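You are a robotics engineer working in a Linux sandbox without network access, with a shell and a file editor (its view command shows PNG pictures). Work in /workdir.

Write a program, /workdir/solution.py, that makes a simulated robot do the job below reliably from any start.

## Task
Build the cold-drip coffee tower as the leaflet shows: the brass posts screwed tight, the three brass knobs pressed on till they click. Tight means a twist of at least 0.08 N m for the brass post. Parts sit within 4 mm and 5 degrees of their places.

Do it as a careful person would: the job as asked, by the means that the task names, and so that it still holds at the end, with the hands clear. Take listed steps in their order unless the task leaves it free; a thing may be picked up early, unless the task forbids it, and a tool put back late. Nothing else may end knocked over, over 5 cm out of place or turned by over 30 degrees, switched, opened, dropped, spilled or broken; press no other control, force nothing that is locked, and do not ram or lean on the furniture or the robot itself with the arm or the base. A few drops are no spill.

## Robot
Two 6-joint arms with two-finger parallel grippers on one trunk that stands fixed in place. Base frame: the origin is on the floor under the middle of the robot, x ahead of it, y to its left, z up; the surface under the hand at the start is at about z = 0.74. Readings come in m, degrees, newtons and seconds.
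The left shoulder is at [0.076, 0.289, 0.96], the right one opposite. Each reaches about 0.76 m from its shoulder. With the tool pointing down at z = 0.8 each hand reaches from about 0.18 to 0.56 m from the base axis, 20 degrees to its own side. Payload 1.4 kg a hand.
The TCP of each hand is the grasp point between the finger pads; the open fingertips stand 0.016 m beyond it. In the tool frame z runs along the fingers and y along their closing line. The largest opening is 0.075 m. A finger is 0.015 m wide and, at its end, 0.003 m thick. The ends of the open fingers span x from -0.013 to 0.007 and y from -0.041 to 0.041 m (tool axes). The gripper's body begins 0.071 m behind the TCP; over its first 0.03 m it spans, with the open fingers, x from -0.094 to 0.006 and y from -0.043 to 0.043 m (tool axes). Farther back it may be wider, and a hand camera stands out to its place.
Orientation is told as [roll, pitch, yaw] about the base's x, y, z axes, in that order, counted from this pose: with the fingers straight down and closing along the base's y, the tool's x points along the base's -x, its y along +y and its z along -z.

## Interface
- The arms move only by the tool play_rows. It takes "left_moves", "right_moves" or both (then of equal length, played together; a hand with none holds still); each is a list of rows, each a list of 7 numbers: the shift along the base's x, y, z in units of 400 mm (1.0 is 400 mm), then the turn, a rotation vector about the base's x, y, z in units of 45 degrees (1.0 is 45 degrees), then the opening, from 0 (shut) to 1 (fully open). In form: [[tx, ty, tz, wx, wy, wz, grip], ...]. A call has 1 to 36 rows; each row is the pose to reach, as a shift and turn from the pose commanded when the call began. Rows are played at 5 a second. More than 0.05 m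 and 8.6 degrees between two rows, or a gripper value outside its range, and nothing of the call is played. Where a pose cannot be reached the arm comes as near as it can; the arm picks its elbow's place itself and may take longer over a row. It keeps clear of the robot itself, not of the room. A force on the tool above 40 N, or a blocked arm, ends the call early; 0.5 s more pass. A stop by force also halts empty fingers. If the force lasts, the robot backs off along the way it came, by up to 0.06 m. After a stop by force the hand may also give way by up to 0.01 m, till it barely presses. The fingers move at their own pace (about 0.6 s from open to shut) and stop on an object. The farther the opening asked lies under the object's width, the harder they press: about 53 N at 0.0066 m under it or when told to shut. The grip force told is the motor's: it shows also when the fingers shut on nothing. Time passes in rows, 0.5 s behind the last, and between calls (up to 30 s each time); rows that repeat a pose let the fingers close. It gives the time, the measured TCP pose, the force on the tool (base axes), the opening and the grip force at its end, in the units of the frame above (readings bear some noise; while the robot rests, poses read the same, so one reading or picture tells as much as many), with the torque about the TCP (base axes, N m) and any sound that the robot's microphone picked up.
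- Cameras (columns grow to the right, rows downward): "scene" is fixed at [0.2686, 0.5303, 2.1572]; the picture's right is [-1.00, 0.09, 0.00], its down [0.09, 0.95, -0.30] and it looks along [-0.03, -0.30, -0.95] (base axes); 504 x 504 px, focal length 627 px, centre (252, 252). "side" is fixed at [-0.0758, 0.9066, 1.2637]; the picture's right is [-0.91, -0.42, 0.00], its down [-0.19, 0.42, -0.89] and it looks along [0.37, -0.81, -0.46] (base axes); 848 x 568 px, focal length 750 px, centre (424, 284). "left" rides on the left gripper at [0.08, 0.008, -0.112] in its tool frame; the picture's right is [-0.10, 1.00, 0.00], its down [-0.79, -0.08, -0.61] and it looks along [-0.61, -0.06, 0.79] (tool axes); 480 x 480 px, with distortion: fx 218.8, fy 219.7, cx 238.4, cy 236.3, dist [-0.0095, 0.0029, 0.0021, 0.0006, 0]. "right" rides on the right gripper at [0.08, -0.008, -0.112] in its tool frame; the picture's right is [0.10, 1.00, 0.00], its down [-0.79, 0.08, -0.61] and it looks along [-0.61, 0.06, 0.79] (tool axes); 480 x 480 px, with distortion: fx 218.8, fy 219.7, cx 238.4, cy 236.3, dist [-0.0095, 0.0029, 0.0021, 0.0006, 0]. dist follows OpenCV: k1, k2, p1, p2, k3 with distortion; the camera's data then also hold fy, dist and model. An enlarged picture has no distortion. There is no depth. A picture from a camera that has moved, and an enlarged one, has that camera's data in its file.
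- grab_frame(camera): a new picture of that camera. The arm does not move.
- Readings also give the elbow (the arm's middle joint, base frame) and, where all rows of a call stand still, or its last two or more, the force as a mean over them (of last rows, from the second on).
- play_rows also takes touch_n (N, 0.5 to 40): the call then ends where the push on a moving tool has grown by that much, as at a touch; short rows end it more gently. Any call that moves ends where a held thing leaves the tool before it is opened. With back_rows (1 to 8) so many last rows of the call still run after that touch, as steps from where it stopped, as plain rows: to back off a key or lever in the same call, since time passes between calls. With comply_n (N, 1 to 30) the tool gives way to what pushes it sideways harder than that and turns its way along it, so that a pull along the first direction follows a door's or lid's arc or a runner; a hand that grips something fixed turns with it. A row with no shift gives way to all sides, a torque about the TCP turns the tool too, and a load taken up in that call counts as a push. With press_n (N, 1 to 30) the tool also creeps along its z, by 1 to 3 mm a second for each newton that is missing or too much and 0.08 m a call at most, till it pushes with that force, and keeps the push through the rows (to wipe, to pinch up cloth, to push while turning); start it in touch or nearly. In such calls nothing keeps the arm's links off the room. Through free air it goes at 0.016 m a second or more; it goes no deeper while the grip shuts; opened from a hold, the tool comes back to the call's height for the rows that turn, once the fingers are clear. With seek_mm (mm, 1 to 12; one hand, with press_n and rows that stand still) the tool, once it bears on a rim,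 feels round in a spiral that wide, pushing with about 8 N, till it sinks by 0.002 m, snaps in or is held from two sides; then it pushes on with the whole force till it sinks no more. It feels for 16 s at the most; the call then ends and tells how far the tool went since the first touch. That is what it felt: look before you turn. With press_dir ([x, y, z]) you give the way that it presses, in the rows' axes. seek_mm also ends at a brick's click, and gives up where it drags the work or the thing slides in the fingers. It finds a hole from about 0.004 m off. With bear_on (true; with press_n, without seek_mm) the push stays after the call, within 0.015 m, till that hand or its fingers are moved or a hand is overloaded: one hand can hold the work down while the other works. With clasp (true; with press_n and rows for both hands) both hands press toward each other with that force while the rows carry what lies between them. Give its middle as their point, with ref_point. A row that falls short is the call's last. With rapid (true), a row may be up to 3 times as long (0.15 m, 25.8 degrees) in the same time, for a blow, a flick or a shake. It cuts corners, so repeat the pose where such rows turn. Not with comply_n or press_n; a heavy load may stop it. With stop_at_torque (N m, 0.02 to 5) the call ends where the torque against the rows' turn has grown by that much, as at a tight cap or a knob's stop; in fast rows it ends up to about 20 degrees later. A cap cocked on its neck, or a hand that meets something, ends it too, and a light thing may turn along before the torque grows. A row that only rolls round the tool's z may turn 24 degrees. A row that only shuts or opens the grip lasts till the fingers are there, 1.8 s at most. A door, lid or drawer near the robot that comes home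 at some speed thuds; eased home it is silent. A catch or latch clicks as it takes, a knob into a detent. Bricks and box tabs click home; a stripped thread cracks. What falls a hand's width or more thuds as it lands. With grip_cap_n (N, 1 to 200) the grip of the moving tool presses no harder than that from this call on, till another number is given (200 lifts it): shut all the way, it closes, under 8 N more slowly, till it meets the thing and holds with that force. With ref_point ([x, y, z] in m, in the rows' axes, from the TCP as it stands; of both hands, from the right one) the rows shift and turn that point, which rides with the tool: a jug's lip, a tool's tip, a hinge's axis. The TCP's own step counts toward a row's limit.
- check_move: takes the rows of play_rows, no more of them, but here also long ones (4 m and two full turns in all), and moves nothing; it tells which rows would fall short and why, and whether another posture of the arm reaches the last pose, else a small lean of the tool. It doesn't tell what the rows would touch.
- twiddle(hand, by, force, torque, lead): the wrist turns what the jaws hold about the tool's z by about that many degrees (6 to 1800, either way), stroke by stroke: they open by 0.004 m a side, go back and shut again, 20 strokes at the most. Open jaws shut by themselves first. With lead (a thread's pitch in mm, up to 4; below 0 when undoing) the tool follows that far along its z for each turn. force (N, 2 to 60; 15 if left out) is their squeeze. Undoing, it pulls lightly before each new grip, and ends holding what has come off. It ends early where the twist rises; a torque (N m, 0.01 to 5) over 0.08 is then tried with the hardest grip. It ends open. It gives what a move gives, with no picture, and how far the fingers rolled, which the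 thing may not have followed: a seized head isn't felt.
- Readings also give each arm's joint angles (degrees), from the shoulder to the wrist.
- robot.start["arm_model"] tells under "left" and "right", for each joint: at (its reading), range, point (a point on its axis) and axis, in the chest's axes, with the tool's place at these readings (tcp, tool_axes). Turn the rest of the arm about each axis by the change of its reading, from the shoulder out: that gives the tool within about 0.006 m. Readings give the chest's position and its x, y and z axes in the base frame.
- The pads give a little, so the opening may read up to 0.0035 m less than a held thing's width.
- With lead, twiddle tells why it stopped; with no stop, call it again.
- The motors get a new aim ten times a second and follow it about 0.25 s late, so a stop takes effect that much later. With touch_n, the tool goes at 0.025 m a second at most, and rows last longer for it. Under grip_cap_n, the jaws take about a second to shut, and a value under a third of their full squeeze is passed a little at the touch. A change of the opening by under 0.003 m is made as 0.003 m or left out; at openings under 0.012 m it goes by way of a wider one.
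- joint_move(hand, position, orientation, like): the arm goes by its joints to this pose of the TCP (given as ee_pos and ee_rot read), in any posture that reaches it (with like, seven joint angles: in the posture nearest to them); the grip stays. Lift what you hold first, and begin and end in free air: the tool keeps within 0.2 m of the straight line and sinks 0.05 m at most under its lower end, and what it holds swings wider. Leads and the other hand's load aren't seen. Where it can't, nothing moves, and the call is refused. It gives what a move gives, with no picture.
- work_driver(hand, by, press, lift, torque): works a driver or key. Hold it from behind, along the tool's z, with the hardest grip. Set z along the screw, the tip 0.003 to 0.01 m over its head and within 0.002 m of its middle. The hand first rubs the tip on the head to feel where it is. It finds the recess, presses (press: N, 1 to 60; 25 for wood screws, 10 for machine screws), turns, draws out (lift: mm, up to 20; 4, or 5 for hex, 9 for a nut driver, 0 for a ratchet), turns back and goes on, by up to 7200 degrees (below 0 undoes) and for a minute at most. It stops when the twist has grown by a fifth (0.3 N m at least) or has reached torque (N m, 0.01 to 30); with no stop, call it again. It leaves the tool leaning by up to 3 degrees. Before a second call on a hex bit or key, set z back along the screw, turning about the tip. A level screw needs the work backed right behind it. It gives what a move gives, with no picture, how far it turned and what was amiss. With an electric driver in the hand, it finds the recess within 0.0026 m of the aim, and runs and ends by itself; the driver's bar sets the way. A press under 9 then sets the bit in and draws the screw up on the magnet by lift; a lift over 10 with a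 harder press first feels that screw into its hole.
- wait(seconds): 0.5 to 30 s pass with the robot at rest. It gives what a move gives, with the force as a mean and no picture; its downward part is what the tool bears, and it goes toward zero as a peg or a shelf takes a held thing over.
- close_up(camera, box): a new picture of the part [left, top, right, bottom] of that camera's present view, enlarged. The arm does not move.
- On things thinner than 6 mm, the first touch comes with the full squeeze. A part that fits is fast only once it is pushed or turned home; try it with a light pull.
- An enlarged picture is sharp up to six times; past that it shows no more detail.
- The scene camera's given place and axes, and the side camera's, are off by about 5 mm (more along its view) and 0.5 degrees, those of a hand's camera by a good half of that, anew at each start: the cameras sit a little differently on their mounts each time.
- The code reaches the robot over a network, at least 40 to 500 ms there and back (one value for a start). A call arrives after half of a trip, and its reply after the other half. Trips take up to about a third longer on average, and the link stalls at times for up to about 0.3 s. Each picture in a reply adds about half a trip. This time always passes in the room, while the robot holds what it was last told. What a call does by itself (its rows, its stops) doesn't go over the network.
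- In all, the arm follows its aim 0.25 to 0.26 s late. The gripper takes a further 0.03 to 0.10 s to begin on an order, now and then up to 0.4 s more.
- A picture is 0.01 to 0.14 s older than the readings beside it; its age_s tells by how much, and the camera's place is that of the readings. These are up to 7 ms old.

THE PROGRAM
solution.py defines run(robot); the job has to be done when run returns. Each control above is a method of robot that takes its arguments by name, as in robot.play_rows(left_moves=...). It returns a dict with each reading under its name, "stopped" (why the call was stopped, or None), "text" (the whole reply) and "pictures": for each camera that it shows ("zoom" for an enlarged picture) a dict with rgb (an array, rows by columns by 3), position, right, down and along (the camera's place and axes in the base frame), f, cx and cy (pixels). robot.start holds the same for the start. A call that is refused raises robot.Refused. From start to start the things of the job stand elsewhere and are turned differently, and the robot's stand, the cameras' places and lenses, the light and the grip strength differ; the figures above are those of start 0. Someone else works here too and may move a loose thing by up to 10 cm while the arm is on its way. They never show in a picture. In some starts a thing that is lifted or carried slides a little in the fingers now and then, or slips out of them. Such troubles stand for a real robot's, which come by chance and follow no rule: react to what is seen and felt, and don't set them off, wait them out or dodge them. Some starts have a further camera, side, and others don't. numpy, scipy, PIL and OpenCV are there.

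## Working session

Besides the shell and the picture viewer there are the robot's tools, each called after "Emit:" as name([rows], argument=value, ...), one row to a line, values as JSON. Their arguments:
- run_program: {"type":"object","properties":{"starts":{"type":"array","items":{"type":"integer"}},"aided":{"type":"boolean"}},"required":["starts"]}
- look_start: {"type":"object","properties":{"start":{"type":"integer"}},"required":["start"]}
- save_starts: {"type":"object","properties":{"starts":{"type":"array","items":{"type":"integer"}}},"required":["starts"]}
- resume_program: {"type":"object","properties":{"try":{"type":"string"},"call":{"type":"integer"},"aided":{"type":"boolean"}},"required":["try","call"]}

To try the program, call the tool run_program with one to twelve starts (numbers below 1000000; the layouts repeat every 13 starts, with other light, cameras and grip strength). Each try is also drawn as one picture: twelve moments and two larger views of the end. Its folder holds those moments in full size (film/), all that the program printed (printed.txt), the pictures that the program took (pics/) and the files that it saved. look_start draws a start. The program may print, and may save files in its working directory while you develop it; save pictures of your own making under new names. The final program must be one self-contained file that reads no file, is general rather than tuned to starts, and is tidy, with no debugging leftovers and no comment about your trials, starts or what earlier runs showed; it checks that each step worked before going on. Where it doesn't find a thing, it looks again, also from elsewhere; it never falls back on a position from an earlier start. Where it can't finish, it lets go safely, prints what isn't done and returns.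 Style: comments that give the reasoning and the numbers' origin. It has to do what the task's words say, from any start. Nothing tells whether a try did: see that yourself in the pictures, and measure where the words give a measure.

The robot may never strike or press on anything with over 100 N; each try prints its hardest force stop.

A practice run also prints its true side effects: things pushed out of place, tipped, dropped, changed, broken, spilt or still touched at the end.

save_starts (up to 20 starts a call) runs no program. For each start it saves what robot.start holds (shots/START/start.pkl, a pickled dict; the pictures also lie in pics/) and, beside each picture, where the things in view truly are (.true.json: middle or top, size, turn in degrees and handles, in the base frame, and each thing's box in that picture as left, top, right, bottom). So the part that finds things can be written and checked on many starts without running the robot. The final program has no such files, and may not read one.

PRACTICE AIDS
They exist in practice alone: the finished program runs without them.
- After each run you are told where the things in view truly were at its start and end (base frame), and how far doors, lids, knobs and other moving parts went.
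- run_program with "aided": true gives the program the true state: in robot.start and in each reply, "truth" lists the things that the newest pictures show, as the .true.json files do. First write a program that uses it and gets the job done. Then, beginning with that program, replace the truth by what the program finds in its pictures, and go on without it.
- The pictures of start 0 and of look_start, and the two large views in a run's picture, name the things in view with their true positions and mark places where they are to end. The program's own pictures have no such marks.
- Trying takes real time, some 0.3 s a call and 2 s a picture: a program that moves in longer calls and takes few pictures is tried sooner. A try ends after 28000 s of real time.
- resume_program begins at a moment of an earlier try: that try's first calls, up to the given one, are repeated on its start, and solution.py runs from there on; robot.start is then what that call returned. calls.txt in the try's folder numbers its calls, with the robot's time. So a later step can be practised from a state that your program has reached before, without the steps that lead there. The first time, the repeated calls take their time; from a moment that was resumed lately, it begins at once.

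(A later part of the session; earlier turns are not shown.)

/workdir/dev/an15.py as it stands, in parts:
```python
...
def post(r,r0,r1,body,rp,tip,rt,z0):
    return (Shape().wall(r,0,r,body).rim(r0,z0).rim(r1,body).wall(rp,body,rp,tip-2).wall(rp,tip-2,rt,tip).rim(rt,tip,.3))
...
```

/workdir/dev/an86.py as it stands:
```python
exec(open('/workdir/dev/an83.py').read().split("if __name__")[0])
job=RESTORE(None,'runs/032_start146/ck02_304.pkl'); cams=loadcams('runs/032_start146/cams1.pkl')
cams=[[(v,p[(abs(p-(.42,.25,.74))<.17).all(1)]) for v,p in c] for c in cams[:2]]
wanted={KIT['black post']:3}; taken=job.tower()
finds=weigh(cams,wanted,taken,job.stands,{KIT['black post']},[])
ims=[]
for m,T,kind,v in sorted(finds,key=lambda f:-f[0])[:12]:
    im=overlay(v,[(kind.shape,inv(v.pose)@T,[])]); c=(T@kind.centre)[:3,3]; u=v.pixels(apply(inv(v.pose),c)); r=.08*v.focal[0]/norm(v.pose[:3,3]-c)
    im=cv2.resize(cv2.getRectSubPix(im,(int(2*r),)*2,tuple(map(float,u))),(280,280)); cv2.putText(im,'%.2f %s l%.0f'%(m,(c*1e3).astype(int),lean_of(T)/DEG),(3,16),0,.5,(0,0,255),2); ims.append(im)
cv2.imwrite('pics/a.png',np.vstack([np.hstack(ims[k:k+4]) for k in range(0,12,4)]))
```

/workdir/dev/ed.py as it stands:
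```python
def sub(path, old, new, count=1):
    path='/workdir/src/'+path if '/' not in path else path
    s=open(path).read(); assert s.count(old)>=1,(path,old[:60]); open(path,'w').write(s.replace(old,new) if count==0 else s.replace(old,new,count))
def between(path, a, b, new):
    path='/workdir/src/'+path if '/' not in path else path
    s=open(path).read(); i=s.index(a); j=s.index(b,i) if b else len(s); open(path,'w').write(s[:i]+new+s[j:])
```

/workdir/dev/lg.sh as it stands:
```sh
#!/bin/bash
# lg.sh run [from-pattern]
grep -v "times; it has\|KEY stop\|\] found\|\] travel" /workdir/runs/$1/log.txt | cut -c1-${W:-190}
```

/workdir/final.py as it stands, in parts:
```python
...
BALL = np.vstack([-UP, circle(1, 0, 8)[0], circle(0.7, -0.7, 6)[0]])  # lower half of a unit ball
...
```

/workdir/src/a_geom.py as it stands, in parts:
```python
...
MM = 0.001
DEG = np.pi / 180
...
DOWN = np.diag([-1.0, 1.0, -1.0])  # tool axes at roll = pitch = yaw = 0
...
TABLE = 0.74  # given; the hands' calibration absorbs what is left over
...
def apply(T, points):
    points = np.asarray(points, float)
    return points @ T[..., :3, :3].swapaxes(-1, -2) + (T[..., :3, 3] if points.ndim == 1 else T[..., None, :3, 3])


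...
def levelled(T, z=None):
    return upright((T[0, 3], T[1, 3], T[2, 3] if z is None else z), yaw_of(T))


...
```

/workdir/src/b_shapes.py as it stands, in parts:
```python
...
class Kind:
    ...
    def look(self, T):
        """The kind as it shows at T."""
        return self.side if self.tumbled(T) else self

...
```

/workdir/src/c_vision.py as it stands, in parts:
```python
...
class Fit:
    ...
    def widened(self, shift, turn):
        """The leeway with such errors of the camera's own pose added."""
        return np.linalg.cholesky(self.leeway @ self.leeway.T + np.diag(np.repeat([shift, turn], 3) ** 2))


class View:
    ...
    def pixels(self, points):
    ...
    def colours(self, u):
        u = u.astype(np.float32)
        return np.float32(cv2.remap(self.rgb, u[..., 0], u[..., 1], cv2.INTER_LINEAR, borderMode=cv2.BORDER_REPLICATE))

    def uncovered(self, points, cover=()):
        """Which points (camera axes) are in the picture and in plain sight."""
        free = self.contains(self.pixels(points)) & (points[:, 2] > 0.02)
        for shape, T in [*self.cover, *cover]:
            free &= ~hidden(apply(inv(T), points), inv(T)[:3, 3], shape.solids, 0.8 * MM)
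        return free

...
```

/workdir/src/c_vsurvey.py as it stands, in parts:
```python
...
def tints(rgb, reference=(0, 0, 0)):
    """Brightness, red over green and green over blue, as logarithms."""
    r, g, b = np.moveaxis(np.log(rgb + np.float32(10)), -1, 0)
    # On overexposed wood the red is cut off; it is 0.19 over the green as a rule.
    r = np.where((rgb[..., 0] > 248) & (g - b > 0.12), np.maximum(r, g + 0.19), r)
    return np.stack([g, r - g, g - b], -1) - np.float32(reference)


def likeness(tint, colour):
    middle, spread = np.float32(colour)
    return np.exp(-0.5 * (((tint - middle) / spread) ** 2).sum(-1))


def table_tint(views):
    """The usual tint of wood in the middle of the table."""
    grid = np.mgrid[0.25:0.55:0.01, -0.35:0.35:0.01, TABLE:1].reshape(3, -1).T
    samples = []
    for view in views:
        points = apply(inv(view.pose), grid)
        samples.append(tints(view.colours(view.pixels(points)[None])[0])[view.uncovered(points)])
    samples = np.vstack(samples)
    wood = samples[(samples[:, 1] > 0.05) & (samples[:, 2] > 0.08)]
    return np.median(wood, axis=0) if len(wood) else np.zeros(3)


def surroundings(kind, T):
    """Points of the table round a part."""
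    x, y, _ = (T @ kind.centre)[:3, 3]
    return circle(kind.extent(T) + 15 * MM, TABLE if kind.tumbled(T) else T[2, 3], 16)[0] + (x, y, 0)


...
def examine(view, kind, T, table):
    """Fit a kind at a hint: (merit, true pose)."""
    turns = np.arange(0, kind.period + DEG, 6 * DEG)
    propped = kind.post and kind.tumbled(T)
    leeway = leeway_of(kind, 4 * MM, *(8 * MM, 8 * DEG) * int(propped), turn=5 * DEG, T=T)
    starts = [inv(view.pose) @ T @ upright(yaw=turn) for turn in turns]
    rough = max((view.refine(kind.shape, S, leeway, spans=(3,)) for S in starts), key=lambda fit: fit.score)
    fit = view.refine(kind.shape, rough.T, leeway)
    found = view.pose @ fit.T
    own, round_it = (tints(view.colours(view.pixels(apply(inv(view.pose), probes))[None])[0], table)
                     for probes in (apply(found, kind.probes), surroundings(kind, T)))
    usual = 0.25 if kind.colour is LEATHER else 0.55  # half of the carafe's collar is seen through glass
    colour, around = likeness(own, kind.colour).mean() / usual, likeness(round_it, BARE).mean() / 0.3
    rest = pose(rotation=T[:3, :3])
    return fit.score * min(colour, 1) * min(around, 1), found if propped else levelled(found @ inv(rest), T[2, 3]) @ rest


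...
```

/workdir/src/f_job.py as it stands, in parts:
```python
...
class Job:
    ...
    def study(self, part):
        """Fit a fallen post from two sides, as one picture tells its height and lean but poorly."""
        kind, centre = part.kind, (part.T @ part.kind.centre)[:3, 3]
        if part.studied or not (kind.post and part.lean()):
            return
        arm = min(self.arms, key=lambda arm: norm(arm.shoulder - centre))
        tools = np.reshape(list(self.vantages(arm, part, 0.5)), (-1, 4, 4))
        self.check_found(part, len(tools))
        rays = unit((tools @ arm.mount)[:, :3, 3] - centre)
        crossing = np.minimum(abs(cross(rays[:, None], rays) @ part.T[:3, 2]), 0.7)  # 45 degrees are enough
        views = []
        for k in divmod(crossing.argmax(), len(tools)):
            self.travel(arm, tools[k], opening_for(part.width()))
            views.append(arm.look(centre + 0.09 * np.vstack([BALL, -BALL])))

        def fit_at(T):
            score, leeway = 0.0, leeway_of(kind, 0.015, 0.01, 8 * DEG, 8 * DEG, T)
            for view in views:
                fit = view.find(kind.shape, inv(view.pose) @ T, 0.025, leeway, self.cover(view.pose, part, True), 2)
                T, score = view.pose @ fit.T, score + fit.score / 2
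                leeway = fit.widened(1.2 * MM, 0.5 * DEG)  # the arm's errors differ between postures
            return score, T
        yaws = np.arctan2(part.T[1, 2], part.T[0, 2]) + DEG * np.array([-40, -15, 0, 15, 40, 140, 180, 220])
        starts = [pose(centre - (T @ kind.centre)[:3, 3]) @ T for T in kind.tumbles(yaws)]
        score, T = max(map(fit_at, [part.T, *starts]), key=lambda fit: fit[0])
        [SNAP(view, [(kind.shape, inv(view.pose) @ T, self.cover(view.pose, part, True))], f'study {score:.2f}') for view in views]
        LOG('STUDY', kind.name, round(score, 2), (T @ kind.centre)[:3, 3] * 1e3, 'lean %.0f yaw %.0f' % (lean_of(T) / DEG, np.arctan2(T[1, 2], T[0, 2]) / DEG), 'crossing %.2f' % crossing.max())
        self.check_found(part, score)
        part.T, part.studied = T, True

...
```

```bash
cd /workdir; dev/lg.sh 033_start146 | grep -v "stroke\|dip\|close\|  tower\|proof" | head -50; grep "found.*post" runs/033_start146/log.txt
```

```text
[510 710] STUDY brass post 0.52 [415.47 251.1  779.45] lean 1 yaw -102 crossing 0.70
[510 710] PICK brass post left cost 1.67 tilt 22 [415.59 251.69 723.46] lean 1 
[510 710]   share 0.36065573770491804
[513 726] locate brass post 0.53 [ 8.3   2.48  1.46 -0.21  0.06  0.  ]
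[513 726] PICK brass post left cost 1.53 tilt 22 [423.19 255.84 724.98] lean 0 
[513 726]   share 0.21311475409836064
[516 732] locate brass post 0.17 [  3.46 -11.91  -0.36   0.    -0.     0.  ]
[516 732] !! SETBACK Lost('the brass post is not where it was')
[603 835] STUDY brass post 0.71 [441.49 301.77 805.52] lean 39 yaw 171 crossing 0.70
[603 835] PICK brass post left cost 0.86 tilt 10 [476.32 296.28 762.02] lean 39 to lean 0
[606 867] locate brass post 0.59 [-0.02 -2.02 -2.54  0.02  0.06 -0.03]
[612 872]   gripped F [ 0.3 -0.4  0.1] M [ 0.   -0.1  -0.02] w 14.0 g 51
[613 874]   lifted F [-1.4  0.3 -2.5] M [ 0.   -0.07  0.01] w 13.9 g 51
[615 875]   held brass post 0.68 [ 0.59 -0.11  0.56 -0.09 -0.18 -0.  ] w 13.9
[616 875]   held brass post 0.68 [ 0.55 -0.14  0.65 -0.1  -0.17  0.  ] w 13.9
[616 875] SET DOWN brass post [570. 350. 740.] 0.6999077016997566 tilt -29
[619 882]   held brass post 0.59 [ 0.59 -0.1   0.54 -0.06 -0.21  0.  ] w 13.9
[622 886]   set [ 0.65 -0.34 -1.64  0.08 -0.26 -0.07] F [ 1.1 -0.8  3.4] M [-0.14  0.1  -0.04] w 13.9 g 52
[624 889] PICK brass post left cost 0.14 tilt 22 [570.45 350.58 740.  ] lean 0 
[628 901] locate brass post 0.75 [ 1.86  1.03 -1.14  0.15 -0.34 -0.  ]
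[636 908]   gripped F [-0.5 -0.6 -0.8] M [0.01 0.01 0.  ] w 14.0 g 51
[637 910]   lifted F [-0.5 -0.8 -2.7] M [ 0.   -0.05  0.01] w 14.0 g 52
[639 912]   held brass post 0.8 [ 0.12 -0.06 -0.   -0.15  0.08 -0.  ] w 14.0
[642 918]   held brass post 0.67 [ 0.09  0.06  0.14 -0.05 -0.05 -0.  ] w 14.0
[647 921]   held brass post 0.8 [ 0.11  0.16  0.01  0.02  0.05 -0.  ] w 14.0
[656 928]   land [-0.31 -0.05 11.  ]
[662 934] INSPECT brass post 0.74 [ 0.21 -0.13  3.46  0.13  0.18 -0.  ]
[662 934] TIGHTEN left 7.499999999999999 180.0
[671 949]   gripped F [ 1.9 -1.6  0. ] M [ 0.03 -0.03  0.03] w 14.2 g 27
[678 962]   gripped F [ 2.  -2.3  0.5] M [ 0.05  0.01 -0.01] w 14.3 g 29
[686 977]   gripped F [ 1.8 -1.4  0.4] M [-0.02 -0.04  0.06] w 14.2 g 27
[694 992]   gripped F [ 6.2 -3.5  0.5] M [ 0.03  0.05 -0.08] w 14.3 g 29
[701 1005]   gripped F [-3.2  1.   1. ] M [-0.06  0.02 -0.04] w 14.3 g 28
[709 1020]   gripped F [ 3.3 -2.1  2.2] M [0.05 0.07 0.01] w 14.3 g 29
[716 1034]   gripped F [ 4.9 -4.9  0.7] M [ 0.04  0.05 -0.02] w 14.3 g 30
[730 1052]   gripped F [-9.1  6.6 -1. ] M [-0.15 -0.15 -0.02] w 14.2 g 28
[747 1073]   gripped F [0.4 0.1 0.3] M [ 0.02 -0.03 -0.03] w 14.1 g 28
[756 1081] INSPECT brass post 0.7 [-0.1  -0.04  0.39  0.09 -0.07  0.  ]
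[597 790] found black post [407.39 202.02 799.  ] lean 0 yaw 0 [(0.92, True)]
[597 790] found black post [415.79 253.31 799.  ] lean 0 yaw 0 [(0.9, True)]
[597 790] found brass post [447.79 306.28 801.04] lean 37 yaw 158 [(0.79, False)]
[597 790] found black post [ 380.53 -385.81  799.  ] lean 0 yaw 0 [(0.33, False)]
```

```bash
cd /workdir; cat > /tmp/e4.py <<'E'
exec(open('dev/ed.py').read())
between('c_vsurvey.py','def table_tint(views):','def surroundings','''def tints_at(view, points, reference=(0, 0, 0)):
    return tints(view.colours(view.pixels(apply(inv(view.pose), points))[None])[0], reference)


def table_tint(views, x=0.4, y=0.0):
    """The usual tint of wood round this spot of the table."""
    grid = np.mgrid[x - 0.15:x + 0.15:0.01, y - 0.35:y + 0.35:0.01, TABLE:1].reshape(3, -1).T
    samples = np.vstack([tints_at(view, grid)[view.uncovered(apply(inv(view.pose), grid))] for view in views])
    wood = samples[(samples[:, 1] > 0.05) & (samples[:, 2] > 0.08)]
    return np.median(wood, axis=0) if len(wood) else np.zeros(3)


''')
between('c_vsurvey.py','    own, round_it = (','    usual = ','''    own, round_it = (tints_at(view, probes, table) for probes in (apply(found, kind.probes), surroundings(kind, T)))
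''')
sub('c_vsurvey.py','''    return fit.score * min(colour, 1) * min(around, 1), found if propped else levelled(found @ inv(rest), T[2, 3]) @ rest
''','''    found = found if propped else levelled(found @ inv(rest), T[2, 3]) @ rest
    return fit.score * min(colour, 1) * min(around, 1), found
''')
sub('f_job.py','''            views.append(arm.look(centre + 0.09 * np.vstack([BALL, -BALL])))
''','''            views.append(arm.look(centre + 0.09 * np.vstack([BALL, -BALL])))
        table = table_tint(views, *centre[:2])
''')
sub('f_job.py','''                T, score = view.pose @ fit.T, score + fit.score / 2
                leeway = fit.widened(1.2 * MM, 0.5 * DEG)  # the arm's errors differ between postures
''','''                T, leeway = view.pose @ fit.T, fit.widened(1.2 * MM, 0.5 * DEG)  # the arm's errors differ by posture
                colour = likeness(tints_at(view, apply(T, kind.probes), table), kind.colour).mean() / 0.25
                score += fit.score * min(colour, 1) / 2
''')
E
python3 /tmp/e4.py; ./mk.sh dev/m_post.py; python3 dev/an86.py
```

```text
attr? fit any 1125
```

Emit:
run_program(starts=[52,53,54,55,56,58,59,61,62,64], aided=true)

```text
start 52: the program ran to its end; ended at 1374 s after 966 calls; force stops 0; side effects: none; picture: runs/034_start52/film.png
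truly, at the start (base frame, m): tower base middle [0.308, -0.094, 0.754], turned 64.0 degrees; black post middle [0.188, 0.302, 0.799], turned -92.0 degrees; black post middle [0.186, 0.25, 0.799], turned -92.0 degrees; black post middle [0.185, 0.198, 0.799], turned -92.0 degrees; dark shelf middle [0.37, 0.17, 0.745], turned -176.0 degrees; pale shelf middle [0.286, 0.441, 0.745], turned 53.0 degrees; glass carafe middle [0.236, -0.331, 0.774], turned 2.0 degrees; grounds cup middle [0.45, -0.286, 0.764], turned -176.0 degrees; drip screen middle [0.197, 0.055, 0.75], turned 93.0 degrees; blue water tank middle [0.406, -0.392, 0.779], turned -61.0 degrees; tank lid middle [0.333, -0.257, 0.755], turned -114.0 degrees; brass post middle [0.244, 0.301, 0.81], turned -92.0 degrees; brass knob middle [0.33, 0.051, 0.75], turned 123.0 degrees; brass post middle [0.242, 0.249, 0.81], turned -92.0 degrees; brass knob middle [0.187, -0.199, 0.75], turned -114.0 degrees; brass post middle [0.241, 0.197, 0.81], turned -92.0 degrees
truly, at the end (base frame, m): tower base middle [0.308, -0.094, 0.754], turned 64.0 degrees; black post middle [0.18, 0.351, 0.755], turned 26.0 degrees; black post middle [0.186, 0.25, 0.799], turned -87.0 degrees; black post middle [0.184, 0.198, 0.799], turned -92.0 degrees; dark shelf middle [0.37, 0.17, 0.745], turned -176.0 degrees; pale shelf middle [0.286, 0.441, 0.745], turned 53.0 degrees; glass carafe middle [0.236, -0.331, 0.774], turned 2.0 degrees; grounds cup middle [0.45, -0.286, 0.764], turned -176.0 degrees; drip screen middle [0.197, 0.055, 0.75], turned 93.0 degrees; blue water tank middle [0.406, -0.392, 0.779], turned -61.0 degrees; tank lid middle [0.333, -0.257, 0.755], turned -114.0 degrees; brass post middle [0.326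, -0.16, 0.818], turned -68.0 degrees; brass knob middle [0.359, 0.044, 0.75], turned 123.0 degrees; brass post middle [0.371, -0.067, 0.818], turned -78.0 degrees; brass knob middle [0.187, -0.199, 0.75], turned -114.0 degrees; brass post middle [0.267, -0.074, 0.818], turned 22.0 degrees
Setback: the brass post has slipped from the fingers.
Setback: dropped.
Setback: the black post is not where it was.
Setback: no grasp of the black post suits both its places.
Setback: the black post is not where it was.
pin lift way brass ok way lift black ok

start 53: the program ran to its end; ended at 1216 s after 975 calls; force stops 0; side effects: tower high1 on the floor; picture: runs/034_start53/film.png
truly, at the start (base frame, m): tower base middle [0.403, 0.066, 0.754], turned 22.0 degrees; black post middle [0.394, 0.329, 0.799], turned -96.0 degrees; black post middle [0.389, 0.277, 0.799], turned -96.0 degrees; black post middle [0.384, 0.225, 0.799], turned -96.0 degrees; dark shelf middle [0.614, 0.216, 0.745], turned -69.0 degrees; pale shelf middle [0.636, 0.39, 0.745], turned -84.0 degrees; glass carafe middle [0.646, -0.049, 0.774], turned 85.0 degrees; grounds cup middle [0.553, -0.002, 0.764], turned -71.0 degrees; drip screen middle [0.486, -0.355, 0.75], turned 105.0 degrees; blue water tank middle [0.478, -0.152, 0.779], turned -49.0 degrees; tank lid middle [0.551, -0.264, 0.755], turned 121.0 degrees; brass post middle [0.45, 0.323, 0.81], turned -96.0 degrees; brass knob middle [0.658, -0.201, 0.75], turned 4.0 degrees; brass post middle [0.445, 0.272, 0.81], turned -96.0 degrees; brass knob middle [0.577, -0.073, 0.75], turned 61.0 degrees; brass post middle [0.44, 0.22, 0.81], turned -96.0 degrees
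truly, at the end (base frame, m): tower base middle [0.403, 0.066, 0.754], turned 22.0 degrees; black post middle [0.411, 0.33, 0.799], turned -95.0 degrees; black post middle [0.678, -0.031, 0.008], turned 59.0 degrees; black post middle [0.383, 0.225, 0.799], turned -95.0 degrees; dark shelf middle [0.614, 0.216, 0.745], turned -69.0 degrees; pale shelf middle [0.636, 0.39, 0.745], turned -84.0 degrees; glass carafe middle [0.646, -0.049, 0.774], turned 85.0 degrees; grounds cup middle [0.553, -0.002, 0.764], turned -71.0 degrees; drip screen middle [0.486, -0.355, 0.75], turned 105.0 degrees; blue water tank middle [0.478, -0.152, 0.779], turned -49.0 degrees; tank lid middle [0.551, -0.264, 0.755], turned 121.0 degrees; brass post middle [0.468, 0.043, 0.818], turned -116.0 degrees; brass knob middle [0.658, -0.201, 0.75], turned 4.0 degrees; brass post middle [0.371, 0.005, 0.818], turned -149.0 degrees; brass knob middle [0.577, -0.073, 0.75], turned 61.0 degrees; brass post middle [0.386, 0.108, 0.818], turned -113.0 degrees
Setback: dropped.
Setback: dropped.
Setback: the black post is not where it was.
Setback: no grasp of the black post suits both its places.
Setback: the black post is not where it was.
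Setback: the black post is not where it was.
lift way pin brass ok way lift black ok

start 54: the program ran to its end; ended at 2388 s after 1423 calls; force stops 0; side effects: none; picture: runs/034_start54/film.png
truly, at the start (base frame, m): tower base middle [0.434, -0.037, 0.754], turned 67.0 degrees; black post middle [0.346, 0.254, 0.799], turned -115.0 degrees; black post middle [0.324, 0.207, 0.799], turned -115.0 degrees; black post middle [0.302, 0.16, 0.799], turned -115.0 degrees; dark shelf middle [0.549, 0.176, 0.745], turned 171.0 degrees; pale shelf middle [0.534, 0.347, 0.745], turned 148.0 degrees; glass carafe middle [0.34, -0.352, 0.774], turned 107.0 degrees; grounds cup middle [0.477, -0.201, 0.764], turned -159.0 degrees; drip screen middle [0.344, -0.197, 0.75], turned 87.0 degrees; blue water tank middle [0.574, -0.249, 0.779], turned -180.0 degrees; tank lid middle [0.512, -0.378, 0.755], turned 84.0 degrees; brass post middle [0.397, 0.23, 0.81], turned -115.0 degrees; brass knob middle [0.582, -0.065, 0.75], turned -3.0 degrees; brass post middle [0.375, 0.183, 0.81], turned -115.0 degrees; brass knob middle [0.294, -0.086, 0.75], turned 71.0 degrees; brass post middle [0.352, 0.136, 0.81], turned -115.0 degrees
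truly, at the end (base frame, m): tower base middle [0.435, -0.036, 0.754], turned 66.0 degrees; black post middle [0.346, 0.254, 0.799], turned -115.0 degrees; black post middle [0.409, -0.287, 0.785], turned 60.0 degrees; black post middle [0.501, -0.292, 0.785], turned -171.0 degrees; dark shelf middle [0.508, 0.112, 0.745], turned 172.0 degrees; pale shelf middle [0.534, 0.347, 0.745], turned 148.0 degrees; glass carafe middle [0.34, -0.352, 0.774], turned 107.0 degrees; grounds cup middle [0.477, -0.201, 0.764], turned -159.0 degrees; drip screen middle [0.344, -0.197, 0.75], turned 87.0 degrees; blue water tank middle [0.574, -0.249, 0.779], turned -180.0 degrees; tank lid middle [0.512, -0.378, 0.755], turned 84.0 degrees; brass post middle [0.394, -0.017, 0.818], turned 22.0 degrees; brass knob middle [0.582, -0.065, 0.75], turned -3.0 degrees; brass post middle [0.497, -0.007, 0.818], turned -129.0 degrees; brass knob middle [0.294, -0.086, 0.75], turned 71.0 degrees; brass post middle [0.455, -0.102, 0.818], turned -178.0 degrees
Setback: dropped.
Setback: the brass post is not where it was.
Setback: dropped.
Setback: the brass post is not where it was.
Setback: the brass post is not where it was.
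Setback: no grasp of the brass post suits both its places.
Setback: the brass post is not where it was.
Setback: the brass post has slipped from the fingers.
Setback: the black post is not where it was.
lift way pin brass ok way lift black ok

start 55: the program ran to its end; ended at 772 s after 647 calls; force stops 0; side effects: none; picture: runs/034_start55/film.png
truly, at the start (base frame, m): tower base middle [0.494, 0.058, 0.754], turned -94.0 degrees; black post middle [0.421, 0.315, 0.799], turned -100.0 degrees; black post middle [0.413, 0.263, 0.799], turned -100.0 degrees; black post middle [0.404, 0.212, 0.799], turned -100.0 degrees; dark shelf middle [0.637, 0.236, 0.745], turned -80.0 degrees; pale shelf middle [0.62, 0.447, 0.745], turned -157.0 degrees; glass carafe middle [0.627, 0.011, 0.774], turned -62.0 degrees; grounds cup middle [0.486, -0.317, 0.764], turned 130.0 degrees; drip screen middle [0.624, -0.161, 0.75], turned 112.0 degrees; blue water tank middle [0.47, -0.182, 0.779], turned 97.0 degrees; tank lid middle [0.37, -0.273, 0.755], turned -81.0 degrees; brass post middle [0.477, 0.305, 0.81], turned -100.0 degrees; brass knob middle [0.498, -0.082, 0.75], turned -56.0 degrees; brass post middle [0.468, 0.254, 0.81], turned -100.0 degrees; brass knob middle [0.355, -0.024, 0.75], turned -52.0 degrees; brass post middle [0.459, 0.203, 0.81], turned -100.0 degrees
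truly, at the end (base frame, m): tower base middle [0.494, 0.058, 0.754], turned -94.0 degrees; black post middle [0.434, -0.108, 0.785], turned -134.0 degrees; black post middle [0.412, 0.263, 0.799], turned -99.0 degrees; black post middle [0.404, 0.212, 0.799], turned -99.0 degrees; dark shelf middle [0.637, 0.236, 0.745], turned -80.0 degrees; pale shelf middle [0.62, 0.447, 0.745], turned -157.0 degrees; glass carafe middle [0.627, 0.011, 0.774], turned -62.0 degrees; grounds cup middle [0.486, -0.317, 0.764], turned 130.0 degrees; drip screen middle [0.624, -0.161, 0.75], turned 112.0 degrees; blue water tank middle [0.47, -0.182, 0.779], turned 97.0 degrees; tank lid middle [0.37, -0.273, 0.755], turned -81.0 degrees; brass post middle [0.539, 0.055, 0.818], turned -124.0 degrees; brass knob middle [0.498, -0.082, 0.75], turned -56.0 degrees; brass post middle [0.445, 0.009, 0.818], turned -123.0 degrees; brass knob middle [0.355, -0.024, 0.75], turned -52.0 degrees; brass post middle [0.453, 0.113, 0.818], turned -112.0 degrees
Setback: dropped.
Setback: dropped.
way lift pin brass ok way lift black ok

start 56: the program ran to its end; ended at 1779 s after 1163 calls; force stops 0; side effects: none; picture: runs/034_start56/film.png
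truly, at the start (base frame, m): tower base middle [0.41, -0.037, 0.754], turned 9.0 degrees; black post middle [0.385, 0.211, 0.799], turned -113.0 degrees; black post middle [0.365, 0.163, 0.799], turned -113.0 degrees; black post middle [0.345, 0.115, 0.799], turned -113.0 degrees; dark shelf middle [0.605, 0.134, 0.745], turned -74.0 degrees; pale shelf middle [0.598, 0.325, 0.745], turned 95.0 degrees; glass carafe middle [0.579, -0.439, 0.774], turned 22.0 degrees; grounds cup middle [0.484, -0.19, 0.764], turned -79.0 degrees; drip screen middle [0.612, -0.166, 0.75], turned 146.0 degrees; blue water tank middle [0.544, -0.289, 0.779], turned -135.0 degrees; tank lid middle [0.425, -0.291, 0.755], turned -19.0 degrees; brass post middle [0.437, 0.189, 0.81], turned -113.0 degrees; brass knob middle [0.586, -0.027, 0.75], turned 61.0 degrees; brass post middle [0.417, 0.141, 0.81], turned -113.0 degrees; brass knob middle [0.452, -0.436, 0.75], turned 18.0 degrees; brass post middle [0.397, 0.093, 0.81], turned -113.0 degrees
truly, at the end (base frame, m): tower base middle [0.41, -0.037, 0.754], turned 9.0 degrees; black post middle [0.384, 0.21, 0.799], turned -112.0 degrees; black post middle [0.538, 0.048, 0.785], turned -157.0 degrees; black post middle [0.304, 0.052, 0.748], turned -21.0 degrees; dark shelf middle [0.583, 0.192, 0.745], turned -74.0 degrees; pale shelf middle [0.598, 0.325, 0.745], turned 95.0 degrees; glass carafe middle [0.579, -0.439, 0.774], turned 22.0 degrees; grounds cup middle [0.484, -0.19, 0.764], turned -79.0 degrees; drip screen middle [0.612, -0.166, 0.75], turned 146.0 degrees; blue water tank middle [0.544, -0.289, 0.779], turned -135.0 degrees; tank lid middle [0.425, -0.291, 0.755], turned -19.0 degrees; brass post middle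 [0.403, 0.007, 0.818], turned -156.0 degrees; brass knob middle [0.586, -0.027, 0.75], turned 61.0 degrees; brass post middle [0.366, -0.09, 0.818], turned 18.0 degrees; brass knob middle [0.452, -0.436, 0.75], turned 18.0 degrees; brass post middle [0.468, -0.073, 0.818], turned -153.0 degrees
Setback: dropped.
Setback: dropped.
Setback: the brass post has slipped from the fingers.
Setback: the black post is not where it was.
Setback: the black post is not where it was.
Setback: the black post is not where it was.
Setback: the black post is not where it was.
way lift pin brass ok way lift black ok

start 58: the program ran to its end; ended at 2119 s after 1113 calls; force stops 0; side effects: none; picture: runs/034_start58/film.png
truly, at the start (base frame, m): tower base middle [0.375, -0.078, 0.754], turned 131.0 degrees; black post middle [0.267, 0.24, 0.799], turned -89.0 degrees; black post middle [0.268, 0.188, 0.799], turned -89.0 degrees; black post middle [0.27, 0.136, 0.799], turned -89.0 degrees; dark shelf middle [0.429, 0.194, 0.745], turned -84.0 degrees; pale shelf middle [0.479, 0.362, 0.745], turned 4.0 degrees; glass carafe middle [0.553, -0.186, 0.774], turned -82.0 degrees; grounds cup middle [0.519, -0.29, 0.764], turned 40.0 degrees; drip screen middle [0.526, -0.008, 0.75], turned -154.0 degrees; blue water tank middle [0.457, -0.414, 0.779], turned -23.0 degrees; tank lid middle [0.325, -0.329, 0.755], turned -68.0 degrees; brass post middle [0.323, 0.241, 0.81], turned -89.0 degrees; brass knob middle [0.403, 0.071, 0.75], turned -85.0 degrees; brass post middle [0.324, 0.189, 0.81], turned -89.0 degrees; brass knob middle [0.435, -0.305, 0.75], turned -13.0 degrees; brass post middle [0.326, 0.137, 0.81], turned -89.0 degrees
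truly, at the end (base frame, m): tower base middle [0.375, -0.078, 0.754], turned 131.0 degrees; black post middle [0.257, 0.23, 0.799], turned -89.0 degrees; black post middle [0.009, 0.171, 0.053], turned -78.0 degrees; black post middle [0.448, -0.215, 0.785], turned -169.0 degrees; dark shelf middle [0.429, 0.194, 0.745], turned -84.0 degrees; pale shelf middle [0.479, 0.362, 0.745], turned 4.0 degrees; glass carafe middle [0.553, -0.186, 0.774], turned -82.0 degrees; grounds cup middle [0.519, -0.29, 0.764], turned 40.0 degrees; drip screen middle [0.526, -0.008, 0.75], turned -154.0 degrees; blue water tank middle [0.457, -0.414, 0.779], turned -23.0 degrees; tank lid middle [0.325, -0.329, 0.755], turned -68.0 degrees; brass post middle [0.375, -0.009, 0.818], turned -43.0 degrees; brass knob middle [0.403, 0.071, 0.75], turned -85.0 degrees; brass post middle [0.443, -0.088, 0.818], turned -126.0 degrees; brass knob middle [0.435, -0.305, 0.75], turned -13.0 degrees; brass post middle [0.341, -0.107, 0.818], turned -66.0 degrees
Setback: dropped.
Setback: dropped.
Setback: no grasp of the brass post suits both its places.
Setback: the brass post has slipped from the fingers.
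Setback: the brass post is not where it was.
Setback: the black post is not where it was.
lift way pin brass ok way lift black ok

start 59: the program ran to its end; ended at 1459 s after 891 calls; force stops 0; side effects: none; picture: runs/034_start59/film.png
truly, at the start (base frame, m): tower base middle [0.378, -0.16, 0.754], turned 173.0 degrees; black post middle [0.295, 0.149, 0.799], turned -84.0 degrees; black post middle [0.3, 0.097, 0.799], turned -84.0 degrees; black post middle [0.305, 0.046, 0.799], turned -84.0 degrees; dark shelf middle [0.491, 0.043, 0.745], turned 89.0 degrees; pale shelf middle [0.507, 0.231, 0.745], turned 23.0 degrees; glass carafe middle [0.512, -0.108, 0.774], turned 89.0 degrees; grounds cup middle [0.274, -0.444, 0.764], turned 54.0 degrees; drip screen middle [0.474, -0.387, 0.75], turned -168.0 degrees; blue water tank middle [0.561, -0.212, 0.779], turned -157.0 degrees; tank lid middle [0.546, -0.477, 0.755], turned -11.0 degrees; brass post middle [0.35, 0.155, 0.81], turned -84.0 degrees; brass knob middle [0.351, -0.359, 0.75], turned 71.0 degrees; brass post middle [0.355, 0.103, 0.81], turned -84.0 degrees; brass knob middle [0.329, -0.007, 0.75], turned 136.0 degrees; brass post middle [0.36, 0.051, 0.81], turned -84.0 degrees
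truly, at the end (base frame, m): tower base middle [0.379, -0.16, 0.754], turned 171.0 degrees; black post middle [0.455, -0.458, 0.785], turned 135.0 degrees; black post middle [0.32, 0.118, 0.799], turned -85.0 degrees; black post middle [0.302, -0.009, 0.748], turned 127.0 degrees; dark shelf middle [0.491, 0.043, 0.745], turned 89.0 degrees; pale shelf middle [0.507, 0.231, 0.745], turned 23.0 degrees; glass carafe middle [0.512, -0.108, 0.774], turned 89.0 degrees; grounds cup middle [0.274, -0.444, 0.764], turned 54.0 degrees; drip screen middle [0.474, -0.387, 0.75], turned -168.0 degrees; blue water tank middle [0.561, -0.212, 0.779], turned -157.0 degrees; tank lid middle [0.546, -0.477, 0.755], turned -11.0 degrees; brass post middle [0.437, -0.123, 0.818], turned -112.0 degrees; brass knob middle [0.351, -0.359, 0.75], turned 71.0 degrees; brass post middle [0.372, -0.204, 0.818], turned -136.0 degrees; brass knob middle [0.33, -0.008, 0.75], turned 136.0 degrees; brass post middle [0.334, -0.107, 0.818], turned -163.0 degrees
Setback: dropped.
Setback: the brass post is not where it was.
Setback: dropped.
Setback: the black post is not where it was.
lift pin way brass ok way lift black ok

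start 61: the program ran to its end; ended at 1426 s after 883 calls; force stops 0; side effects: none; picture: runs/034_start61/film.png
truly, at the start (base frame, m): tower base middle [0.537, -0.046, 0.754], turned -98.0 degrees; black post middle [0.401, 0.305, 0.799], turned -93.0 degrees; black post middle [0.398, 0.253, 0.799], turned -93.0 degrees; black post middle [0.396, 0.202, 0.799], turned -93.0 degrees; dark shelf middle [0.572, 0.171, 0.745], turned -91.0 degrees; pale shelf middle [0.566, 0.345, 0.745], turned -89.0 degrees; glass carafe middle [0.602, -0.221, 0.774], turned -48.0 degrees; grounds cup middle [0.417, -0.239, 0.764], turned -151.0 degrees; drip screen middle [0.401, -0.047, 0.75], turned -3.0 degrees; blue water tank middle [0.574, -0.31, 0.779], turned 8.0 degrees; tank lid middle [0.482, -0.399, 0.755], turned 36.0 degrees; brass post middle [0.456, 0.303, 0.81], turned -93.0 degrees; brass knob middle [0.648, -0.014, 0.75], turned 124.0 degrees; brass post middle [0.454, 0.251, 0.81], turned -93.0 degrees; brass knob middle [0.374, 0.011, 0.75], turned 115.0 degrees; brass post middle [0.452, 0.199, 0.81], turned -93.0 degrees
truly, at the end (base frame, m): tower base middle [0.536, -0.046, 0.754], turned -97.0 degrees; black post middle [0.4, 0.306, 0.799], turned -93.0 degrees; black post middle [0.42, 0.152, 0.785], turned -113.0 degrees; black post middle [0.395, 0.202, 0.799], turned -93.0 degrees; dark shelf middle [0.584, 0.172, 0.745], turned -82.0 degrees; pale shelf middle [0.566, 0.345, 0.745], turned -89.0 degrees; glass carafe middle [0.602, -0.221, 0.774], turned -48.0 degrees; grounds cup middle [0.417, -0.239, 0.764], turned -151.0 degrees; drip screen middle [0.401, -0.047, 0.75], turned -3.0 degrees; blue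 water tank middle [0.574, -0.31, 0.779], turned 8.0 degrees; tank lid middle [0.482, -0.399, 0.755], turned 36.0 degrees; brass post middle [0.581, -0.051, 0.818], turned -129.0 degrees; brass knob middle [0.648, -0.014, 0.75], turned 124.0 degrees; brass post middle [0.497, 0.011, 0.818], turned -159.0 degrees; brass knob middle [0.374, 0.011, 0.75], turned 115.0 degrees; brass post middle [0.485, -0.092, 0.818], turned 173.0 degrees
Setback: dropped.
Setback: dropped.
Setback: no grasp of the brass post suits both its places.
Setback: the brass post has slipped from the fingers.
lift way pin brass ok way lift black ok

start 62: the program ran to its end; ended at 1979 s after 1416 calls; force stops 0; side effects: tower low1 on the floor; picture: runs/034_start62/film.png
truly, at the start (base frame, m): tower base middle [0.489, 0.122, 0.754], turned -5.0 degrees; black post middle [0.446, 0.414, 0.799], turned -95.0 degrees; black post middle [0.441, 0.362, 0.799], turned -95.0 degrees; black post middle [0.436, 0.311, 0.799], turned -95.0 degrees; dark shelf middle [0.673, 0.218, 0.745], turned -153.0 degrees; pale shelf middle [0.659, 0.444, 0.745], turned 66.0 degrees; glass carafe middle [0.657, -0.07, 0.774], turned -90.0 degrees; grounds cup middle [0.613, 0.07, 0.764], turned 175.0 degrees; drip screen middle [0.463, -0.091, 0.75], turned 166.0 degrees; blue water tank middle [0.464, -0.283, 0.779], turned -40.0 degrees; tank lid middle [0.562, -0.137, 0.755], turned 156.0 degrees; brass post middle [0.502, 0.409, 0.81], turned -95.0 degrees; brass knob middle [0.554, -0.244, 0.75], turned 20.0 degrees; brass post middle [0.497, 0.357, 0.81], turned -95.0 degrees; brass knob middle [0.468, -0.2, 0.75], turned -42.0 degrees; brass post middle [0.492,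 0.305, 0.81], turned -95.0 degrees
truly, at the end (base frame, m): tower base middle [0.604, 0.27, 0.759], turned 80.0 degrees; black post middle [0.445, 0.414, 0.799], turned -94.0 degrees; black post middle [0.441, 0.362, 0.799], turned -94.0 degrees; black post middle [0.437, 0.311, 0.799], turned -94.0 degrees; dark shelf middle [0.686, 0.209, 0.745], turned -156.0 degrees; pale shelf middle [0.659, 0.444, 0.745], turned 66.0 degrees; glass carafe middle [0.657, -0.07, 0.774], turned -90.0 degrees; grounds cup middle [0.613, 0.07, 0.764], turned 175.0 degrees; drip screen middle [0.463, -0.091, 0.75], turned 166.0 degrees; blue water tank middle [0.464, -0.283, 0.779], turned -40.0 degrees; tank lid middle [0.562, -0.137, 0.755], turned 156.0 degrees; brass post middle [0.556, 0.285, 0.819], turned -109.0 degrees; brass knob middle [0.554, -0.244, 0.75], turned 20.0 degrees; brass post middle [0.403, -0.02, 0.008], turned -117.0 degrees; brass knob middle [0.468, -0.2, 0.75], turned -42.0 degrees; brass post middle [0.507, 0.239, 0.753], turned 174.0 degrees
Setback: dropped.
Setback: dropped.
Setback: no grasp of the brass post suits both its places.
Setback: the brass post is not where it was.
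Setback: no grasp of the brass post suits both its places.
Setback: the brass post has slipped from the fingers.
Setback: no grasp of the brass post suits both its places.
Setback: no grasp of the brass post suits both its places.
Setback: the tower is not where it was.
Setback: the tower is not where it was.
Setback: no grasp of the brass post suits both its places.
Setback: no grasp of the brass post suits both its places.
Setback: no grasp of the brass post suits both its places.
Setback: the fingers do not get round the brass post.
way lift pin FAIL Trouble('the fingers do not get round the brass post')

start 64: the program ran to its end; ended at 1183 s after 770 calls; force stops 0; side effects: none; picture: runs/034_start64/film.png
truly, at the start (base frame, m): tower base middle [0.44, -0.093, 0.754], turned -166.0 degrees; black post middle [0.316, 0.195, 0.799], turned -94.0 degrees; black post middle [0.312, 0.143, 0.799], turned -94.0 degrees; black post middle [0.309, 0.091, 0.799], turned -94.0 degrees; dark shelf middle [0.481, 0.1, 0.745], turned 99.0 degrees; pale shelf middle [0.51, 0.264, 0.745], turned -171.0 degrees; glass carafe middle [0.421, -0.239, 0.774], turned 151.0 degrees; grounds cup middle [0.542, -0.253, 0.764], turned -80.0 degrees; drip screen middle [0.565, -0.471, 0.75], turned -125.0 degrees; blue water tank middle [0.334, -0.465, 0.779], turned 105.0 degrees; tank lid middle [0.37, -0.34, 0.755], turned 52.0 degrees; brass post middle [0.372, 0.191, 0.81], turned -94.0 degrees; brass knob middle [0.588, -0.11, 0.75], turned -157.0 degrees; brass post middle [0.368, 0.139, 0.81], turned -94.0 degrees; brass knob middle [0.521, -0.326, 0.75], turned 110.0 degrees; brass post middle [0.365, 0.087, 0.81], turned -94.0 degrees
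truly, at the end (base frame, m): tower base middle [0.44, -0.093, 0.754], turned -165.0 degrees; black post middle [0.328, 0.186, 0.799], turned -86.0 degrees; black post middle [0.465, 0.065, 0.785], turned -77.0 degrees; black post middle [0.314, 0.072, 0.799], turned -88.0 degrees; dark shelf middle [0.468, -0.416, 0.745], turned -20.0 degrees; pale shelf middle [0.51, 0.264, 0.745], turned -171.0 degrees; glass carafe middle [0.421, -0.239, 0.774], turned 151.0 degrees; grounds cup middle [0.542, -0.253, 0.764], turned -80.0 degrees; drip screen middle [0.565, -0.471, 0.75], turned -125.0 degrees; blue water tank middle [0.334, -0.465, 0.779], turned 105.0 degrees; tank lid middle [0.37, -0.34, 0.755], turned 52.0 degrees; brass post middle [0.478, -0.036, 0.818], turned -110.0 degrees; brass knob middle [0.588, -0.11, 0.75], turned -157.0 degrees; brass post middle [0.451, -0.136, 0.818], turned -137.0 degrees; brass knob middle [0.521, -0.326, 0.75], turned 110.0 degrees; brass post middle [0.378, -0.063, 0.818], turned 93.0 degrees
Setback: dropped.
Setback: dropped.
way lift pin brass ok way lift black ok
```

```bash
cd /workdir; cat > dev/lp.sh <<'E'
#!/bin/bash
grep "DROPPED\|PINNED\|TRUTH\|STUDY\|SETBACK\|PICK\|locate\|SET DOWN\|BLOCKING\|HANGS\|SLID\|STOPPED\|INSPECT\|found.*post.*lean [1-9]" /workdir/runs/$1/log.txt | sed 's/  */ /g; s/\.[0-9]* / /g; s/brass post/BR/; s/black post/BK/; s/!! //' | cut -c1-${W:-110}
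E
chmod +x dev/lp.sh; for s in 52 54 56 58 61 62; do echo "== $s"; grep -A14 PINNED runs/034_start$s/log.txt | grep -v "travel\|tower\|close" | sed 's/  */ /g' | cut -c1-110 | awk '/SETBACK|INSPECT/{print;exit}1'; done
```

```text
== 52
[159 240] PINNED 0.0
[159 240] !! SETBACK Lost('the brass post has slipped from the fingers')
== 54
[926 1585] PINNED 0.0
[926 1585] !! SETBACK Lost('the brass post has slipped from the fingers')
== 56
[417 649] PINNED 0.0
[417 649] !! SETBACK Lost('the brass post has slipped from the fingers')
== 58
[541 1064] PINNED 0.0
[541 1064] !! SETBACK Lost('the brass post has slipped from the fingers')
== 61
[523 866] PINNED 0.0
[523 866] !! SETBACK Lost('the brass post has slipped from the fingers')
== 62
[660 901] PINNED 0.0
[660 901] !! SETBACK Lost('the brass post has slipped from the fingers')
```

```bash
cd /workdir; for s in 53 55 59 64; do echo "== $s"; grep -A14 PINNED runs/034_start$s/log.txt | grep -v "travel\|tower\|close" | sed 's/  */ /g' | cut -c1-110 | awk '/SETBACK|INSPECT/{print;exit}1'; done; dev/lp.sh 034_start62
```

```text
== 53
[409 517] PINNED 0.0046
[409 517] !! HANGS
[411 518] !! SLID 0.57 0.71 [ -0.42 0.03 -12.78 0.01 0.09 0. ]
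[411 518] held brass post 0.71 [-0. -0. 0. -0. 0. 0.] w 4.6
[414 526] held brass post 0.74 [-0.16 -0.16 0.07 -0.1 0.01 0. ] w 4.6
[419 529] held brass post 0.74 [-0.19 -0.13 0.01 -0.09 0.02 -0. ] w 4.6
[422 531] land [-0.95 -0.21 11. ]
[423 532] dip [-1.29 -0.08 9.25]
[424 534] dip [-0.78 -0.09 9.01]
[427 536] held brass post 0.75 [-0.93 -0.22 0.13 -0.12 0.36 0. ] w 4.6
== 55
[416 515] PINNED 0.0046
[416 515] !! HANGS
[418 516] held brass post 0.56 [-3.9 -0.23 -2.72 -0.15 1.82 0. ] w 4.6
[421 524] !! SLID 0.56 0.71 [ -0.39 0.05 -10.32 0.01 -0.04 0. ]
[421 524] held brass post 0.71 [ 0. 0. -0. -0. 0. 0.] w 4.6
[426 527] held brass post 0.72 [-0.1 0.05 0.17 0.02 -0.08 0. ] w 4.6
[430 530] land [-0.48 -0. 11. ]
[431 531] dip [-0.86 -0.02 9.24]
[432 533] dip [-0.89 -0.02 8.83]
[435 534] held brass post 0.74 [-0.4 0.06 0.21 0.03 0.06 -0. ] w 4.6
== 59
[289 487] PINNED 0.0048
[289 487] !! HANGS
[291 488] !! SLID 0.56 0.73 [-3.46 0.22 -8.04 0.1 1.52 -0.09]
[291 488] held brass post 0.73 [-0. -0. 0. -0. -0. -0.] w 4.8
[294 497] held brass post 0.74 [-0.61 -0.57 0.23 -0.35 0.18 -0. ] w 4.8
[295 497] again 0.66 0.66 [ 0. -0.01 -0.01 -0. 0. -0. ]
[299 502] held brass post 0.76 [-0.41 -0.86 0.07 -0.47 0.11 0. ] w 4.8
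[300 502] again 0.67 0.67 [-0.01 -0.02 -0.03 -0.01 -0.02 0.03]
[303 507] land [-0.88 0.4 11. ]
[304 508] dip [1.6 0.48 4.03]
== 64
[136 179] PICK BR left cost 0 tilt 30 [489 286 754 ] lean 0 
[139 206] locate BR 0 [ 4 -2 -0 0 -0 0 ]
[151 219] DROPPED way BR
[151 219] SETBACK Lost('dropped')
[226 272] found BR [483 160 781.55] lean 70 yaw -99 [(0.51, True)]
[227 272] TRUTH BR [512 209 753 ] tilt 100 [0.734, 0.773]
[227 272] PICK BR left cost 0 tilt 30 [498 336 754 ] lean 0 
[230 315] locate BR 0 [ 0 -1 -1 0 -0 0 ]
[258 343] INSPECT BR 0 [ 0 -0 3 -0 0 -0 ]
[260 343] INSPECT BR 0 [ 0 0 3 -0 0 -0 ]
[260 343] PICK BR left cost 0 tilt 22 [499 389 754 ] lean 0 
[263 357] locate BR 0 [ 3 -1 -0 0 -0 -0 ]
[274 370] DROPPED lift BR
[274 370] SETBACK Lost('dropped')
[353 428] found BR [512 215 747.77] lean 95 yaw -86 [(0.58, True)]
[354 428] TRUTH BR [512 209 753 ] tilt 100 [0.734, 0.773]
[354 428] PICK BR left cost 0 tilt 22 [501 388 754 ] lean 0 
[357 469] locate BR 0 [ 1 -1 -1 0 -0 -0 ]
[382 493] INSPECT BR 0 [0 0 3 0 0 0 ]
[384 493] INSPECT BR 0 [ 0 0 3 0 0 -0 ]
[390 511] STUDY BR 0 [509 217 750.87] lean 97 yaw -81 crossing 0.70
[390 511] SETBACK Lost('no grasp of the BR suits both its places')
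[465 582] found BR [468 244 802.26] lean 48 yaw 132 [(0.47, True)]
[466 582] TRUTH BR [512 209 753 ] tilt 100 [0.734, 0.773]
[472 629] STUDY BR 0 [496 256 792 ] lean 33 yaw 115 crossing 0.70
[472 629] SETBACK Lost('the BR is not where it was')
[552 691] found BR [509 217 748.32] lean 91 yaw -88 [(0.5, True)]
[553 691] TRUTH BR [512 209 753 ] tilt 100 [0.734, 0.773]
[559 740] STUDY BR 0 [509 216 750.99] lean 98 yaw -81 crossing 0.70
[559 740] SETBACK Lost('no grasp of the BR suits both its places')
[638 814] found BR [503 235 757.93] lean 92 yaw 89 [(0.53, True)]
[639 814] TRUTH BR [512 209 753 ] tilt 100 [0.734, 0.773]
[645 863] STUDY BR 0 [507 236 756.32] lean 80 yaw 98 crossing 0.70
[645 863] PICK BR left cost 2 tilt 35 [515 181 746.22] lean 80 to lean 0
[648 885] locate BR 0 [ 0 -1 1 -0 0 0.04]
[660 901] PINNED 0.0
[660 901] SETBACK Lost('the BR has slipped from the fingers')
[739 956] found BR [508 220 749.67] lean 96 yaw -94 [(0.62, True)]
[740 956] TRUTH BR [511 210 753 ] tilt 100 [0.734, 0.773]
[746 1004] STUDY BR 0 [509 217 751.66] lean 99 yaw -91 crossing 0.70
[746 1004] SETBACK Lost('no grasp of the BR suits both its places')
[820 1078] found BR [498 221 758.19] lean 88 yaw -101 [(0.54, True)]
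[821 1078] TRUTH BR [511 210 753 ] tilt 100 [0.734, 0.773]
[827 1126] STUDY BR 0 [509 218 750.98] lean 96 yaw -91 crossing 0.70
[827 1126] SETBACK Lost('no grasp of the BR suits both its places')
[900 1200] found BR [490 167 779.98] lean 72 yaw -111 [(0.57, True)]
[901 1200] TRUTH BR [511 210 753 ] tilt 100 [0.734, 0.773]
[907 1248] STUDY BR 0 [488 142 794.26] lean 8 yaw -36 crossing 0.70
[907 1248] PICK BR left cost 1 tilt 18 [482 147 738.76] lean 8 
[911 1266] locate BR 0 [ 2 -8 -4 -5 0 -0.36]
[921 1276] SLID 0 0 [-0 0 3 0 0 0 ]
[926 1283] SETBACK TowerLost('the tower is not where it was')
[930 1290] SET DOWN BR [560 250 740.] 0 tilt 18
[1021 1360] found BR [671 295 809.13] lean 12 yaw 144 [(0.75, True)]
[1022 1360] TRUTH BR [560 256 819 ] tilt 7 [0.762, 0.876]
[1022 1360] TRUTH BR [659 289 821 ] tilt 7 [0.764, 0.877]
[1022 1360] TRUTH BR [511 210 753 ] tilt 100 [0.734, 0.773]
[1028 1410] STUDY BR 0 [656 299 819.39] lean 7 yaw 115 crossing 0.70
[1028 1410] PICK BR left cost 0 tilt 40 [659 292 763.81] lean 7 
[1031 1421] locate BR 0 [-4 2 -1 0 -0 0.04]
[1046 1438] SETBACK TowerLost('the tower is not where it was')
[1050 1444] SET DOWN BR [560 250 740.] 0 tilt 37
[1140 1518] found BR [515 217 745.13] lean 98 yaw -96 [(0.62, True)]
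[1141 1518] TRUTH BR [552 257 819 ] tilt 7 [0.762, 0.876]
[1141 1518] TRUTH BR [407 -48 8 ] tilt 90 [0.0, 0.015]
[1141 1518] TRUTH BR [511 210 753 ] tilt 100 [0.734, 0.773]
[1148 1565] STUDY BR 0 [509 219 751.96] lean 100 yaw -91 crossing 0.70
[1148 1565] SETBACK Lost('no grasp of the BR suits both its places')
[1225 1637] found BR [503 225 756.75] lean 93 yaw -97 [(0.52, True)]
[1226 1637] TRUTH BR [552 258 819 ] tilt 7 [0.762, 0.876]
[1226 1637] TRUTH BR [407 -48 8 ] tilt 90 [0.0, 0.015]
[1226 1637] TRUTH BR [511 210 753 ] tilt 100 [0.734, 0.773]
[1232 1684] STUDY BR 0 [509 217 751.67] lean 100 yaw -91 crossing 0.70
[1232 1684] SETBACK Lost('no grasp of the BR suits both its places')
[1304 1756] found BR [511 240 747.56] lean 96 yaw 76 [(0.5, True)]
[1305 1756] TRUTH BR [552 258 819 ] tilt 7 [0.762, 0.876]
[1305 1756] TRUTH BR [407 -48 8 ] tilt 90 [0.0, 0.015]
[1305 1756] TRUTH BR [511 210 753 ] tilt 100 [0.734, 0.773]
[1311 1805] STUDY BR 0 [508 217 751.98] lean 101 yaw -91 crossing 0.70
[1311 1805] SETBACK Lost('no grasp of the BR suits both its places')
[1390 1886] found BR [508 237 761 ] lean 78 yaw 91 [(0.65, True)]
[1391 1886] TRUTH BR [552 258 819 ] tilt 7 [0.762, 0.876]
[1391 1886] TRUTH BR [407 -48 8 ] tilt 90 [0.0, 0.015]
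[1391 1886] TRUTH BR [511 210 753 ] tilt 100 [0.734, 0.773]
[1397 1935] STUDY BR 0 [509 239 756.02] lean 80 yaw 89 crossing 0.70
[1397 1935] PICK BR left cost 2 tilt -25 [508 184 746 ] lean 80 to lean 0
[1401 1960] locate BR 0 [ 2 -0 -1 0 -0 -0.04]
[1413 1971] SETBACK Trouble('the fingers do not get round the BR')
[1416 1978] TRUTH BR [560 256 819 ] tilt 7 [0.762, 0.876]
[1416 1978] TRUTH BR [407 -48 8 ] tilt 90 [0.0, 0.015]
[1416 1978] TRUTH BR [511 210 753 ] tilt 100 [0.734, 0.773]
```

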